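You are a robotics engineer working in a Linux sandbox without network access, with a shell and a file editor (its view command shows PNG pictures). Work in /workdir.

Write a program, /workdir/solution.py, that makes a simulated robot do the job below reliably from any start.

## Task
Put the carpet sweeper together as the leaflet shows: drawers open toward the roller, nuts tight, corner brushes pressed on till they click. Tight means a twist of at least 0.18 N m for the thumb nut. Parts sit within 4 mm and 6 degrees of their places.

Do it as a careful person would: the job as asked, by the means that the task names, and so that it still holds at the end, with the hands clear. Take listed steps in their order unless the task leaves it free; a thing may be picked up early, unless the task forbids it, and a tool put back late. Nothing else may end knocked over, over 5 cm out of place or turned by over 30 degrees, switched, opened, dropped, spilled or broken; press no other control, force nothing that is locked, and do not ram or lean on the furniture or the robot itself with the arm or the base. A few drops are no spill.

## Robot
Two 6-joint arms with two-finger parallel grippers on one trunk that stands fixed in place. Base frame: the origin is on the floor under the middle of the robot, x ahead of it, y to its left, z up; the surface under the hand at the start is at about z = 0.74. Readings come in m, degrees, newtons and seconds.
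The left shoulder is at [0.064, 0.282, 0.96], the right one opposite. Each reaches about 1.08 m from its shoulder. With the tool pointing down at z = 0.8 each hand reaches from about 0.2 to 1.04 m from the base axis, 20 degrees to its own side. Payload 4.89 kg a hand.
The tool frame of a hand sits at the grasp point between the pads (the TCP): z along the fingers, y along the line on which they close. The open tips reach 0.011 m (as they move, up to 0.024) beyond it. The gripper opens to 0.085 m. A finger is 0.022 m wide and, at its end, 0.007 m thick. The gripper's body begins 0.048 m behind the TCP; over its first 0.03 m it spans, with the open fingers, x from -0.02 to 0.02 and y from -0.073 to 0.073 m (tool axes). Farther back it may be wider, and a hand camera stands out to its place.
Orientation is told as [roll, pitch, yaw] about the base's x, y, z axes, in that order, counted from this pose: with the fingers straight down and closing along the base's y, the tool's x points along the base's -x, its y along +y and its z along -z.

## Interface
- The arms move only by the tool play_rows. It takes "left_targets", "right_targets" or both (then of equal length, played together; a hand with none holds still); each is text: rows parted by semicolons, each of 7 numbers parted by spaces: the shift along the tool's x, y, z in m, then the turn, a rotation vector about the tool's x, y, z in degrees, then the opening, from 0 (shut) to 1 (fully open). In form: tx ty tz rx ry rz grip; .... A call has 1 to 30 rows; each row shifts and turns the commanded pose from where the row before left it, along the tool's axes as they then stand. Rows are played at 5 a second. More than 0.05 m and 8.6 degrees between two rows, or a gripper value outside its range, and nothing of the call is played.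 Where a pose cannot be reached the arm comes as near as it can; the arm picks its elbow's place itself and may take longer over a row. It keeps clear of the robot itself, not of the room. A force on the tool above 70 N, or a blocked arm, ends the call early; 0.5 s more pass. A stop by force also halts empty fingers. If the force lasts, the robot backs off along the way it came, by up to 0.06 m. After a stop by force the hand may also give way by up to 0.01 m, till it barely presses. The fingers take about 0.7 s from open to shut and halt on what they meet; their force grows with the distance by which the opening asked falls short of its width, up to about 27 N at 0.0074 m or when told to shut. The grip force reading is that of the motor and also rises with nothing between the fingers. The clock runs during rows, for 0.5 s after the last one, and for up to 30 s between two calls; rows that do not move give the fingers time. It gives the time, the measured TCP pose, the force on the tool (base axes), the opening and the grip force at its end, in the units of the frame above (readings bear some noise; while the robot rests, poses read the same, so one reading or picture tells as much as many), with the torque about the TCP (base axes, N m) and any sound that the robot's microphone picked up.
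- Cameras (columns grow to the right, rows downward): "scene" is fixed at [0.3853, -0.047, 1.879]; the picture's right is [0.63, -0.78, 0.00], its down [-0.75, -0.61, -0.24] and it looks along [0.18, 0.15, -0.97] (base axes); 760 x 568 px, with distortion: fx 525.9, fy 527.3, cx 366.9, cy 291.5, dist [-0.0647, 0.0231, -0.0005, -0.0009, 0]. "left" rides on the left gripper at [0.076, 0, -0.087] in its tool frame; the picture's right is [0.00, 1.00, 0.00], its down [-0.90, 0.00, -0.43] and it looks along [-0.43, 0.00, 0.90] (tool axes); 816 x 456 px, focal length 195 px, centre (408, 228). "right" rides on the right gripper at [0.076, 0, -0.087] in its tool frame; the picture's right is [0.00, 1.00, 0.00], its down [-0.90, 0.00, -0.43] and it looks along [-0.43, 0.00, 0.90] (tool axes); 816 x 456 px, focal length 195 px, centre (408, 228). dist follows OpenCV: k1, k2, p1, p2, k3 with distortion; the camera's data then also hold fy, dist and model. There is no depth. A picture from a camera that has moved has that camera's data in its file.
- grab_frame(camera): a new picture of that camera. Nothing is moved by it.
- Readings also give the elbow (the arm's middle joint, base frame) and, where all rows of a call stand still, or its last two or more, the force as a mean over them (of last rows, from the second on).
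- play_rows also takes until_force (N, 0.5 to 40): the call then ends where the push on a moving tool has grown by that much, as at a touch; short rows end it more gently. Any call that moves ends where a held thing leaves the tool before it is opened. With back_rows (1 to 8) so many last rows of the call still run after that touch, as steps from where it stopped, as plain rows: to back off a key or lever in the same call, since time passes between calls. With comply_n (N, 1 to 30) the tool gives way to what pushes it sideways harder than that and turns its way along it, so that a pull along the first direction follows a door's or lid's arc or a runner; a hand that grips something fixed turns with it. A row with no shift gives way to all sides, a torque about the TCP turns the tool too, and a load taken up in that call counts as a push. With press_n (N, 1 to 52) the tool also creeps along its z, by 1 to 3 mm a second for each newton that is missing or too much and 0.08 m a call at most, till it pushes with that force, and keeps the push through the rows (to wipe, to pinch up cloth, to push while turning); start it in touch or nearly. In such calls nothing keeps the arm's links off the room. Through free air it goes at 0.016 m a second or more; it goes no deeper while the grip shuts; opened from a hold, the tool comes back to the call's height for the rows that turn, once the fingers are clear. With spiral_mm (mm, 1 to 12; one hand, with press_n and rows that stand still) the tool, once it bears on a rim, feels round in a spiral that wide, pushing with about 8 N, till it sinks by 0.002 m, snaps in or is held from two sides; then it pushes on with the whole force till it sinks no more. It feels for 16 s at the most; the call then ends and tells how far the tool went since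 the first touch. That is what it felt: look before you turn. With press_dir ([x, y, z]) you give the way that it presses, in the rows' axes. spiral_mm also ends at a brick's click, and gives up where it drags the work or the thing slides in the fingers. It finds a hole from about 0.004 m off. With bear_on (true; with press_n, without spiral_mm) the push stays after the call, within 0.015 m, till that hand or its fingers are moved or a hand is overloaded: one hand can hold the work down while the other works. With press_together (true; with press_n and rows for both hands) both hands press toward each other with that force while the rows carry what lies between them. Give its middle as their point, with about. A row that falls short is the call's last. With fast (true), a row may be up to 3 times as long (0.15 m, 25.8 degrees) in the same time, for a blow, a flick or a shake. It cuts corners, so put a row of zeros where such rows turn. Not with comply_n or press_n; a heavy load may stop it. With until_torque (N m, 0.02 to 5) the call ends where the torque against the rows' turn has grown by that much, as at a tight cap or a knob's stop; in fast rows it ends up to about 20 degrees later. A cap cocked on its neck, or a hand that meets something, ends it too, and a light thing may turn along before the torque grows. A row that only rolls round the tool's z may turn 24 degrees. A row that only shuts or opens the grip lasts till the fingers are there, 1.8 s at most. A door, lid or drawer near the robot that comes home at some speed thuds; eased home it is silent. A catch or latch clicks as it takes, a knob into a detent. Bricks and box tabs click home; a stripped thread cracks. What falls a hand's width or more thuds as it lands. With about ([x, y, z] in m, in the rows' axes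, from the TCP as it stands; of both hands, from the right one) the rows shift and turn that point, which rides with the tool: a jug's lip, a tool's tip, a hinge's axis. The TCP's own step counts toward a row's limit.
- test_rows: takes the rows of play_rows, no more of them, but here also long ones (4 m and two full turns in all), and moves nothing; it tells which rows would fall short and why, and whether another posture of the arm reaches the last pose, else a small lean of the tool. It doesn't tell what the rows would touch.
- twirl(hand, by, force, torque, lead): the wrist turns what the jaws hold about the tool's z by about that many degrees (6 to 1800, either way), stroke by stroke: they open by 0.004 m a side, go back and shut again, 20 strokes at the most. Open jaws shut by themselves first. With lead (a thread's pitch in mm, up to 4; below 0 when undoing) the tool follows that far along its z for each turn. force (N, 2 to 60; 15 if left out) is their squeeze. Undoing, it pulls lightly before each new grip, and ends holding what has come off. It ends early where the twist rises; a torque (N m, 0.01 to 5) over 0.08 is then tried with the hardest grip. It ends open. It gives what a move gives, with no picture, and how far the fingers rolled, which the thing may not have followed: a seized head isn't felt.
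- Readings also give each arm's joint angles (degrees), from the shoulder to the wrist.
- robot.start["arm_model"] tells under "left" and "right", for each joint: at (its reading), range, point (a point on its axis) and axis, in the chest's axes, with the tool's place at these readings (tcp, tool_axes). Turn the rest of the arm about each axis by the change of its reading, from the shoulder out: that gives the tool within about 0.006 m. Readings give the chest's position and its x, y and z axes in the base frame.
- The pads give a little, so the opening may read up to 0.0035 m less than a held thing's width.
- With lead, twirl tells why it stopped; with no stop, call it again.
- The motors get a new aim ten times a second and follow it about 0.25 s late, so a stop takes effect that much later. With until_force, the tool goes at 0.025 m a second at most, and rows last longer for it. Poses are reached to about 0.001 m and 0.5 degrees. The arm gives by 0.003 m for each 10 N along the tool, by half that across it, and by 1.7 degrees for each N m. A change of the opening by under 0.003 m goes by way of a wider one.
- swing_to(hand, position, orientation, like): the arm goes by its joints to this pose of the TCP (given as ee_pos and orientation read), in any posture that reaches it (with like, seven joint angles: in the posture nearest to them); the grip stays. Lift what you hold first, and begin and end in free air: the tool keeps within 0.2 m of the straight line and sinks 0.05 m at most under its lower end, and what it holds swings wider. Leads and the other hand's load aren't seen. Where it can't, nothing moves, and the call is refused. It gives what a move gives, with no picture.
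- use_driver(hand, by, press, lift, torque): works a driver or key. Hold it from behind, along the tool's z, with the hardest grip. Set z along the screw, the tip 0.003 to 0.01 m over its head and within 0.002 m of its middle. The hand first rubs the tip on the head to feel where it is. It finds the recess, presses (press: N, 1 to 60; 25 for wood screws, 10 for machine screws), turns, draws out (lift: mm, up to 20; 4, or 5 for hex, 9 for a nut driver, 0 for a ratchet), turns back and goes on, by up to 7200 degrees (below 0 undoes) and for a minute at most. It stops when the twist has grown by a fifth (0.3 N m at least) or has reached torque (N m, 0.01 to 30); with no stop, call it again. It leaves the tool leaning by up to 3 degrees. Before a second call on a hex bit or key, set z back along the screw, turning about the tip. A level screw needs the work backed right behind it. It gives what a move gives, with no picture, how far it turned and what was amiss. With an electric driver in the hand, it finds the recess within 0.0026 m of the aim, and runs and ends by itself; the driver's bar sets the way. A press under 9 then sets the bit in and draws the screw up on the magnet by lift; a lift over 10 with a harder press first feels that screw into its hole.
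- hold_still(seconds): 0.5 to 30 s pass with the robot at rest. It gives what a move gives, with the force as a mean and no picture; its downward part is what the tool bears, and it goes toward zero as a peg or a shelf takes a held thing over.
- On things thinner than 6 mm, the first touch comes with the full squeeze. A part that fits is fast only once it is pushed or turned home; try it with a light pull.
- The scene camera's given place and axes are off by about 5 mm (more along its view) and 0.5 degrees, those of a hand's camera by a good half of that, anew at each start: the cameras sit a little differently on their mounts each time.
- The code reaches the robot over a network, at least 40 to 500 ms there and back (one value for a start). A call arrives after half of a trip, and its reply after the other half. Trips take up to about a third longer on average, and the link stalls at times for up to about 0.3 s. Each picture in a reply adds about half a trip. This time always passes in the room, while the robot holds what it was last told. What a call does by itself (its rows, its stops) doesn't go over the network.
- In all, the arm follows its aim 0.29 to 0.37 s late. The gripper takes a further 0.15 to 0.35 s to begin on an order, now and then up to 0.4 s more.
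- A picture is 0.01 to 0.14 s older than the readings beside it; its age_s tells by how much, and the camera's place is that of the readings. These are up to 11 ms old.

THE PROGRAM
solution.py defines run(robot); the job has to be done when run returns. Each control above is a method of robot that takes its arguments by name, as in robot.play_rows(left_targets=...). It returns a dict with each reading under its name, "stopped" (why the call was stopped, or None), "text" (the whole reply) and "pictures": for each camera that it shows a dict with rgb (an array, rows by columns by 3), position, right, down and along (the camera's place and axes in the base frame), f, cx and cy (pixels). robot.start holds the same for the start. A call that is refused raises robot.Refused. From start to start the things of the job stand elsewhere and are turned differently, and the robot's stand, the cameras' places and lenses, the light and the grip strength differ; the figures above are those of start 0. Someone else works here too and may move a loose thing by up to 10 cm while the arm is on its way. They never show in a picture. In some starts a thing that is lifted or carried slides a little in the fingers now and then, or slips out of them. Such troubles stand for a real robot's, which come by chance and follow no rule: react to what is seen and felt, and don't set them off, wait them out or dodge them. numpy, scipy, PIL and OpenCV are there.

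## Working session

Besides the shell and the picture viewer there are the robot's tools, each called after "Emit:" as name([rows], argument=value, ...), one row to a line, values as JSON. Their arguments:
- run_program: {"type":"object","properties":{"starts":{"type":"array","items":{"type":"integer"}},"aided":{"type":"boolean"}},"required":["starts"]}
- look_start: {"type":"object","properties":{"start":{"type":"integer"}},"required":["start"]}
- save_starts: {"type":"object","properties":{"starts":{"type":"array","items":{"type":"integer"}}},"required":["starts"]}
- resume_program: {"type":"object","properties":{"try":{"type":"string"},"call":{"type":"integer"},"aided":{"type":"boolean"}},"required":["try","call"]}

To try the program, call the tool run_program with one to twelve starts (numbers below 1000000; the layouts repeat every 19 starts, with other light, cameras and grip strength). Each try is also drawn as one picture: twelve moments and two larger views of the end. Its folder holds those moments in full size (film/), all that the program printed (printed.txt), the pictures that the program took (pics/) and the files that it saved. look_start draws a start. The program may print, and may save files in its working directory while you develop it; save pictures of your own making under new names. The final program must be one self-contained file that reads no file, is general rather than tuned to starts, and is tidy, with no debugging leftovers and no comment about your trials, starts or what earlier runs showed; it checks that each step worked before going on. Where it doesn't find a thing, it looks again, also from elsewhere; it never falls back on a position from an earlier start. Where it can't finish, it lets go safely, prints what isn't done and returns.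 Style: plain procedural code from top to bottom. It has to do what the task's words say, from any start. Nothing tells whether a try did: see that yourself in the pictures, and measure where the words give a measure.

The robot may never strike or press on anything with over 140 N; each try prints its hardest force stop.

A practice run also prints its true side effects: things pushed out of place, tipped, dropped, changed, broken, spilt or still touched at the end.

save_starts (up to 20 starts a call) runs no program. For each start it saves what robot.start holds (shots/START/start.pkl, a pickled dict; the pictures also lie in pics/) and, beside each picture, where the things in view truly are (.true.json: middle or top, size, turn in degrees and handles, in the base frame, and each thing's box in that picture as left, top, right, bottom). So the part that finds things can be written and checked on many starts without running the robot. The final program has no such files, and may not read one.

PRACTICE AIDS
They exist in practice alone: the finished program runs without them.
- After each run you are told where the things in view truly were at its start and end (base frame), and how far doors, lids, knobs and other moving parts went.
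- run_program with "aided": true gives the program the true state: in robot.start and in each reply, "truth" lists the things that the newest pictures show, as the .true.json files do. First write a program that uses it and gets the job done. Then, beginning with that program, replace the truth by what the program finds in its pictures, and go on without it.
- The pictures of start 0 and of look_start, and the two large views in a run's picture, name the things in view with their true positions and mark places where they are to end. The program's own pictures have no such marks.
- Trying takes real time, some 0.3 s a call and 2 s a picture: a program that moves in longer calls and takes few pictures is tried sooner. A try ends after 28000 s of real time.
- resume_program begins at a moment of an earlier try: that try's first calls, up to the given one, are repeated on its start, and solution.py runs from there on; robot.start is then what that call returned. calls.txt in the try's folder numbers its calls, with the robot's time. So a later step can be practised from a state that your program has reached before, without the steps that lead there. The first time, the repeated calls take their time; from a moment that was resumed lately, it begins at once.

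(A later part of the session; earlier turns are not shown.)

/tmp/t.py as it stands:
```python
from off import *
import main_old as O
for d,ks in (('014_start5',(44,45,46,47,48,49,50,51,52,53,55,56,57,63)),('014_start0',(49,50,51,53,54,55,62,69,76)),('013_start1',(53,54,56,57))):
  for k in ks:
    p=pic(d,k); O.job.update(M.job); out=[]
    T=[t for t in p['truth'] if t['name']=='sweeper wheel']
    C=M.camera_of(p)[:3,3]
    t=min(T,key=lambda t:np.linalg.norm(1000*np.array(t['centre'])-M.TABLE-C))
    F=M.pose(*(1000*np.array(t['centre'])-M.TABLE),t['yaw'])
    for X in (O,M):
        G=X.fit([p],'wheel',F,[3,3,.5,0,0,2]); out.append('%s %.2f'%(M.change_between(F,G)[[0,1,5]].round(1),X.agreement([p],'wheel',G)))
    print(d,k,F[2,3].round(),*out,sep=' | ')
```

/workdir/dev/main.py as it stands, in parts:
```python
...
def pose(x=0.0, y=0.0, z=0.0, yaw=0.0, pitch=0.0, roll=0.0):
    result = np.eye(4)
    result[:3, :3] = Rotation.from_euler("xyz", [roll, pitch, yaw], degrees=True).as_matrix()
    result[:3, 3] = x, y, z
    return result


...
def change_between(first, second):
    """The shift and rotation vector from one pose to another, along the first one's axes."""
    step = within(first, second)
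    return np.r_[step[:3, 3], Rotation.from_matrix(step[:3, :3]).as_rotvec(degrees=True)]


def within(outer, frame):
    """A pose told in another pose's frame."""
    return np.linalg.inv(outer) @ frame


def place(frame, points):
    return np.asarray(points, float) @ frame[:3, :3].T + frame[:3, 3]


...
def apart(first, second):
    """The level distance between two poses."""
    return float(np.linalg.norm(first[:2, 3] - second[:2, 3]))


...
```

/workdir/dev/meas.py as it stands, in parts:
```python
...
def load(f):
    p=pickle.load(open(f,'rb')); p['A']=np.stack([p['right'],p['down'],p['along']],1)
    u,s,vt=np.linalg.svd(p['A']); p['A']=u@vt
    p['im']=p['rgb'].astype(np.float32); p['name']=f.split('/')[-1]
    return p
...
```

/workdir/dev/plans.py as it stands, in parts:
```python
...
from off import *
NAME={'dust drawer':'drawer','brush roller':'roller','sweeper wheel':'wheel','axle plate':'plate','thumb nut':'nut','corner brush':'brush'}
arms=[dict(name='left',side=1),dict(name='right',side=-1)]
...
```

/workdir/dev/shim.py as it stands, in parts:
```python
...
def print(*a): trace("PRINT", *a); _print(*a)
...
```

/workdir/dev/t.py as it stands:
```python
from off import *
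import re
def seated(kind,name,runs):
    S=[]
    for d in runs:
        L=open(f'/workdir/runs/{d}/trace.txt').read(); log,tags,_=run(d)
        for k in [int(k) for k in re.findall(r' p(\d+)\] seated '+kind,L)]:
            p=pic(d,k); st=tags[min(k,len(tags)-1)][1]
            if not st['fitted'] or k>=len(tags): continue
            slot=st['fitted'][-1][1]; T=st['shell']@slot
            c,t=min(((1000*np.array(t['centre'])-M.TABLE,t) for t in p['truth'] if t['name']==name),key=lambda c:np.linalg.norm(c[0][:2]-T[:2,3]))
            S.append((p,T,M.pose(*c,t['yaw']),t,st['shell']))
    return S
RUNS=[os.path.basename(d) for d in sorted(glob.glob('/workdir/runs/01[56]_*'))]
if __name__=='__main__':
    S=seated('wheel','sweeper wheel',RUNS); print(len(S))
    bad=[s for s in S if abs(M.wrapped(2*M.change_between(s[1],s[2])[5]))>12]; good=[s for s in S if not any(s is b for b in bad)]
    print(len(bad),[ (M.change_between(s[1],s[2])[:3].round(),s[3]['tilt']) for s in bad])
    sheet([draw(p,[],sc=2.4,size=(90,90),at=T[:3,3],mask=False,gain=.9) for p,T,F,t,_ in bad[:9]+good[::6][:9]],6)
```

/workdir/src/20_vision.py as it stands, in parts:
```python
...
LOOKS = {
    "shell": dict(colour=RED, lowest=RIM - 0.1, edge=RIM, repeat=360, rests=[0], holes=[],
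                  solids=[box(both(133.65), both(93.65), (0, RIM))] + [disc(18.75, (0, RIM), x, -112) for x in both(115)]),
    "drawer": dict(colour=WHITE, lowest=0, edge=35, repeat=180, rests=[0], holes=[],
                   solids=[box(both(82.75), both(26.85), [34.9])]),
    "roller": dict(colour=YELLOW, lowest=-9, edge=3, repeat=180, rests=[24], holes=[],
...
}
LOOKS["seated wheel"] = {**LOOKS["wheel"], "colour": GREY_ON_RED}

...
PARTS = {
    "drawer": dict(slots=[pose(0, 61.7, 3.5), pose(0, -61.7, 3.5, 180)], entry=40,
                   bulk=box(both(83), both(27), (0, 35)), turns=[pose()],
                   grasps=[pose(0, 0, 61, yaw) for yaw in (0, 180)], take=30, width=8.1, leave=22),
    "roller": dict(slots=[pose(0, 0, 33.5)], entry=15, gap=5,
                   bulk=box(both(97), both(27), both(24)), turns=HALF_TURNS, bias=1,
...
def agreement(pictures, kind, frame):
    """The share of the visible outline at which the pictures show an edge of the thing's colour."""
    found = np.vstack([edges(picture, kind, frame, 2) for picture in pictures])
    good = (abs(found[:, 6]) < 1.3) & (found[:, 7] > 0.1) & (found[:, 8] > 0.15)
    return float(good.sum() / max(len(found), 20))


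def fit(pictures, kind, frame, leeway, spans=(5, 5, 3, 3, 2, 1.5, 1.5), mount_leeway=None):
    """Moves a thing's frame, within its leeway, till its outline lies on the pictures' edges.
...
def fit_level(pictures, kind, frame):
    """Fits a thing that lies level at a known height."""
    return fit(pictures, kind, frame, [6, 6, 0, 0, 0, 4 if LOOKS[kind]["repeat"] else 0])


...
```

View /workdir/v/a.png

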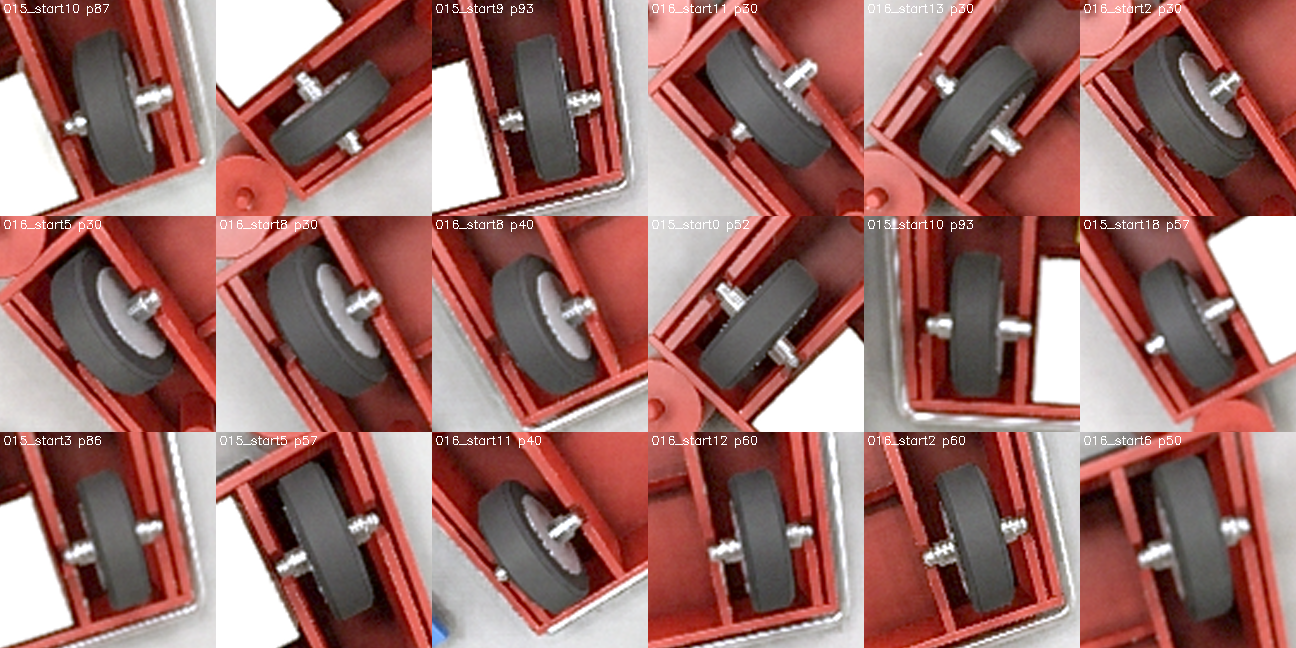

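```bash
cd /workdir/dev && cp t.py seated.py && cat > t2.py <<'EOF'
from seated import *
S=seated('wheel','sweeper wheel',RUNS)
pickle.dump(S,open('/tmp/sw.pkl','wb'))
for low in (-99,0,5):
    M.LOOKS['seated wheel']['lowest']=low; out=[]
    for p,T,F,t,sh in S:
        fits=[M.fit([p],'seated wheel',T@M.pose(0,-np.sign(r)*0,0,0,0,r),[1,2.5,1,8,0,3]) for r in (0,)]
        G=max(fits,key=lambda G:M.agreement([p],'seated wheel',G)); c=M.change_between(T,G)
        top=M.place(M.within(T,G),[0,0,20])
        out.append((abs(t['tilt']-90),c[1],c[3],c[5],top[1],M.agreement([p],'seated wheel',G)))
    out=np.array(out); g=out[:,0]<3
    print('lowest',low,'good',g.sum(),'max abs',abs(out[g]).max(0),'min agree',np.sort(out[g,5])[:4]); print(out[~g].T)
EOF
python3 t2.py
```

```text
lowest -99 good 55 max abs [2.   3.22 5.85 1.9  2.31 0.96] min agree [0.57 0.59 0.61 0.63]
[[ 9.    8.    8.    3.    8.   13.   13.   14.   14.    3.  ]
 [ 2.27 -2.07  1.39  5.18 -2.32  0.74 -0.25  0.41  0.47 -2.89]
 [ 9.29 -6.4   2.8   0.34 -9.3   3.08 -0.93  4.45  4.28 -3.86]
 [ 0.1   0.45 -1.41  0.13  1.06  0.    0.3   0.99  1.2  -2.18]
 [-0.96  0.16  0.41  5.07  0.91 -0.33  0.07 -1.14 -1.02 -1.54]
 [ 0.73  0.88  0.88  0.77  0.87  0.79  0.75  0.75  0.87  0.77]]
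lowest 0 good 55 max abs [2.   2.79 5.55 2.22 2.47 0.97] min agree [0.62 0.68 0.73 0.73]
[[ 9.    8.    8.    3.    8.   13.   13.   14.   14.    3.  ]
 [ 1.93 -1.93  1.25  5.74 -1.53  1.6   1.37  1.22  1.3  -2.  ]
 [ 8.31 -6.13  2.35  2.5  -6.44  5.69  5.36  7.5   7.37 -1.1 ]
 [-0.55  0.95 -0.3  -0.55  1.47 -0.17  0.06  0.6   2.22 -1.29]
 [-0.96  0.2   0.43  4.86  0.71 -0.38 -0.5  -1.39 -1.26 -1.61]
 [ 0.89  0.9   0.97  0.85  0.91  0.86  0.94  0.88  0.89  0.69]]
lowest 5 good 55 max abs [2.   1.97 6.08 1.41 2.43 1.  ] min agree [0.66 0.69 0.69 0.7 ]
[[ 9.    8.    8.    3.    8.   13.   13.   14.   14.    3.  ]
 [ 1.65 -1.89  1.33  5.32 -1.46  1.38  1.15  0.99  1.03 -1.84]
 [ 7.33 -5.75  2.55  1.16 -6.26  5.2   4.7   6.88  6.62 -0.39]
 [-0.62  0.67 -0.22  0.06  1.29  0.18  0.25  0.65  2.16 -2.13]
 [-0.9   0.11  0.44  4.92  0.72 -0.43 -0.49 -1.41 -1.27 -1.7 ]
 [ 0.88  0.91  0.95  0.9   0.91  1.    0.96  1.    1.    0.91]]
```

```bash
cd /workdir && grep -h "\] entry" runs/015_*/trace.txt | awk '{print $4}' | sort -n | awk '{a[NR]=$1} END{print NR, a[1],a[2],a[3],a[5],a[10],a[int(NR/4)],a[int(NR/2)]}'; cd dev && cat > t2.py <<'EOF'
from seated import *
NAME=dict(drawer='dust drawer',roller='brush roller',wheel='sweeper wheel',plate='axle plate',nut='thumb nut',brush='corner brush')
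M.LOOKS['seated wheel']['lowest']=5
R15=[r for r in RUNS if r.startswith('015')]
prev=None
for kind in NAME:
    S=seated(kind,NAME[kind],R15); look='seated wheel' if kind=='wheel' else kind
    def test(p,T):
        G=M.fit_level([p],look,T); return np.r_[M.agreement([p],look,G),M.apart(G,T),abs(M.change_between(T,G)[5])]
    a=np.array([test(p,T) for p,T,F,t,sh in S]); print(kind,len(S),'filled: min agree',np.sort(a[:,0])[:3],'max off',a[:,1:].max(0))
    if prev:
        a=np.array([test(p,sh@sl) for p,T,F,t,sh in prev for sl in M.PARTS[kind]['slots']]); print('    empty: max agree',np.sort(a[:,0])[-3:])
    prev=S
EOF
python3 t2.py
```

```text
180 0.00 0.00 0.00 0.00 0.00 0.91 0.97
drawer 17 filled: min agree [0.93 0.99 1.  ] max off [1.87 0.31]
roller 8 filled: min agree [0.54 0.69 0.7 ] max off [1.38 0.31]
    empty: max agree [0. 0. 0.]
wheel 33 filled: min agree [0.53 0.7  0.74] max off [7.27 2.27]
    empty: max agree [0.43 0.48 0.54]
plate 12 filled: min agree [0.89 0.96 0.98] max off [1.27 0.8 ]
    empty: max agree [0.08 0.09 0.13]
nut 12 filled: min agree [0.89 0.9  0.92] max off [0.54 0.  ]
    empty: max agree [0. 0. 0.]
brush 6 filled: min agree [0.99 0.99 0.99] max off [1.39 0.  ]
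    empty: max agree [0.   0.   0.03]
```

```bash
cd /workdir && for f in runs/015_*/trace.txt; do awk '/\] entry/{e=$4; s=$5" "$6" "$7" "$8} /lowered/{print $4,e}' $f; done | sort -k1,1 -k2,2n | awk '{a[$1]=a[$1]" "$2} END{for(k in a) print k, substr(a[k],1,120)}'; cd dev; cat > t2.py <<'EOF'
from seated import *
M.LOOKS['seated wheel']['lowest']=5
S=pickle.load(open('/tmp/sw.pkl','rb'))
a=[]
for p,T,F,t,sh in S:
    G=M.fit([p],'seated wheel',T,[1,2,0,0,0,2],(3,2,1.5,1.5)); a.append((abs(t['tilt']-90),M.agreement([p],'seated wheel',G),M.apart(G,T),M.apart(F,T)))
    if a[-1][1]<.72 or a[-1][2]>2.5: print(p['label'],np.array(a[-1]))
E=seated('roller','brush roller',[r for r in RUNS if r.startswith('015')])
print(np.sort([M.agreement([p],'seated wheel',M.fit([p],'seated wheel',sh@sl,[1,2,0,0,0,2],(3,2,1.5,1.5))) for p,T,F,t,sh in E for sl in M.PARTS['wheel']['slots']])[-5:])
EOF
python3 t2.py
```

```text
wheel  0.87 0.89 0.91 0.91 0.92 0.92 0.92 0.94 0.95 0.96 0.97 0.97 0.97 0.97 0.97 0.97 0.97 0.98 0.98 0.98 0.98 0.98 0.98 0.98
nut  0.91 0.94 0.99 0.99 0.99 0.99 1.00 1.00 1.00 1.00 1.00 1.00
plate  0.62 0.64 0.64 0.66 0.67 0.73 0.79 0.84 0.89 0.89 0.90 0.90 0.90 0.90 0.90 0.91 0.92 0.92 0.92 0.92 0.94 0.94 0.95 0.95
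roller  0.89 0.89 0.94 0.95 1.00 1.00 1.00 1.00
drawer  0.63 0.74 0.78 0.86 0.88 0.91 0.91 0.92 0.94 0.95 0.97 0.98 0.99 0.99 0.99 1.00 1.00 1.00 1.00 1.00 1.00 1.00 1.00 1.00
brush  0.00 0.00 0.00 0.00 0.00 0.00 0.00 0.00 0.00 0.00 0.60 0.60 0.60 0.60 0.65 0.65 0.65 0.98 0.98 1.00 1.00 1.00 1.00 1.00Traceback (most recent call last):
  File "/workdir/dev/t2.py", line 6, in <module>
    G=M.fit([p],'seated wheel',T,[1,2,0,0,0,2],(3,2,1.5,1.5)); a.append((abs(t['tilt']-90),M.agreement([p],'seated wheel',G),M.apart(G,T),M.apart(F,T)))
  File "/workdir/dev/main.py", line 318, in fit
    found = edges(picture, kind, frame, span)
  File "/workdir/dev/main.py", line 271, in edges
    covers = [place(slot, PARTS[name]["bulk"]) for name, slot in job["fitted"] if kind == "shell"]
                                                                 ~~~^^^^^^^^^^
KeyError: 'fitted'
```

```bash
cd /workdir/dev; sed -i 's/^a=\[\]$/a=[]; M.job["fitted"]=[]/' t2.py; python3 t2.py
```

```text
015_start10 p87 [9.   0.5  0.69 2.52]
015_start13 p73 [0.   0.62 0.5  0.94]
015_start9 p72 [0.   0.55 0.34 0.65]
016_start11 p30 [3.   0.1  0.55 7.14]
016_start13 p40 [0.   0.69 0.14 0.9 ]
016_start5 p40 [0.   0.7  1.35 0.74]
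016_start8 p30 [14.    0.65  0.24  3.5 ]
016_start9 p30 [2.   0.7  1.15 2.63]
[0.13 0.13 0.13 0.13 0.13]
```

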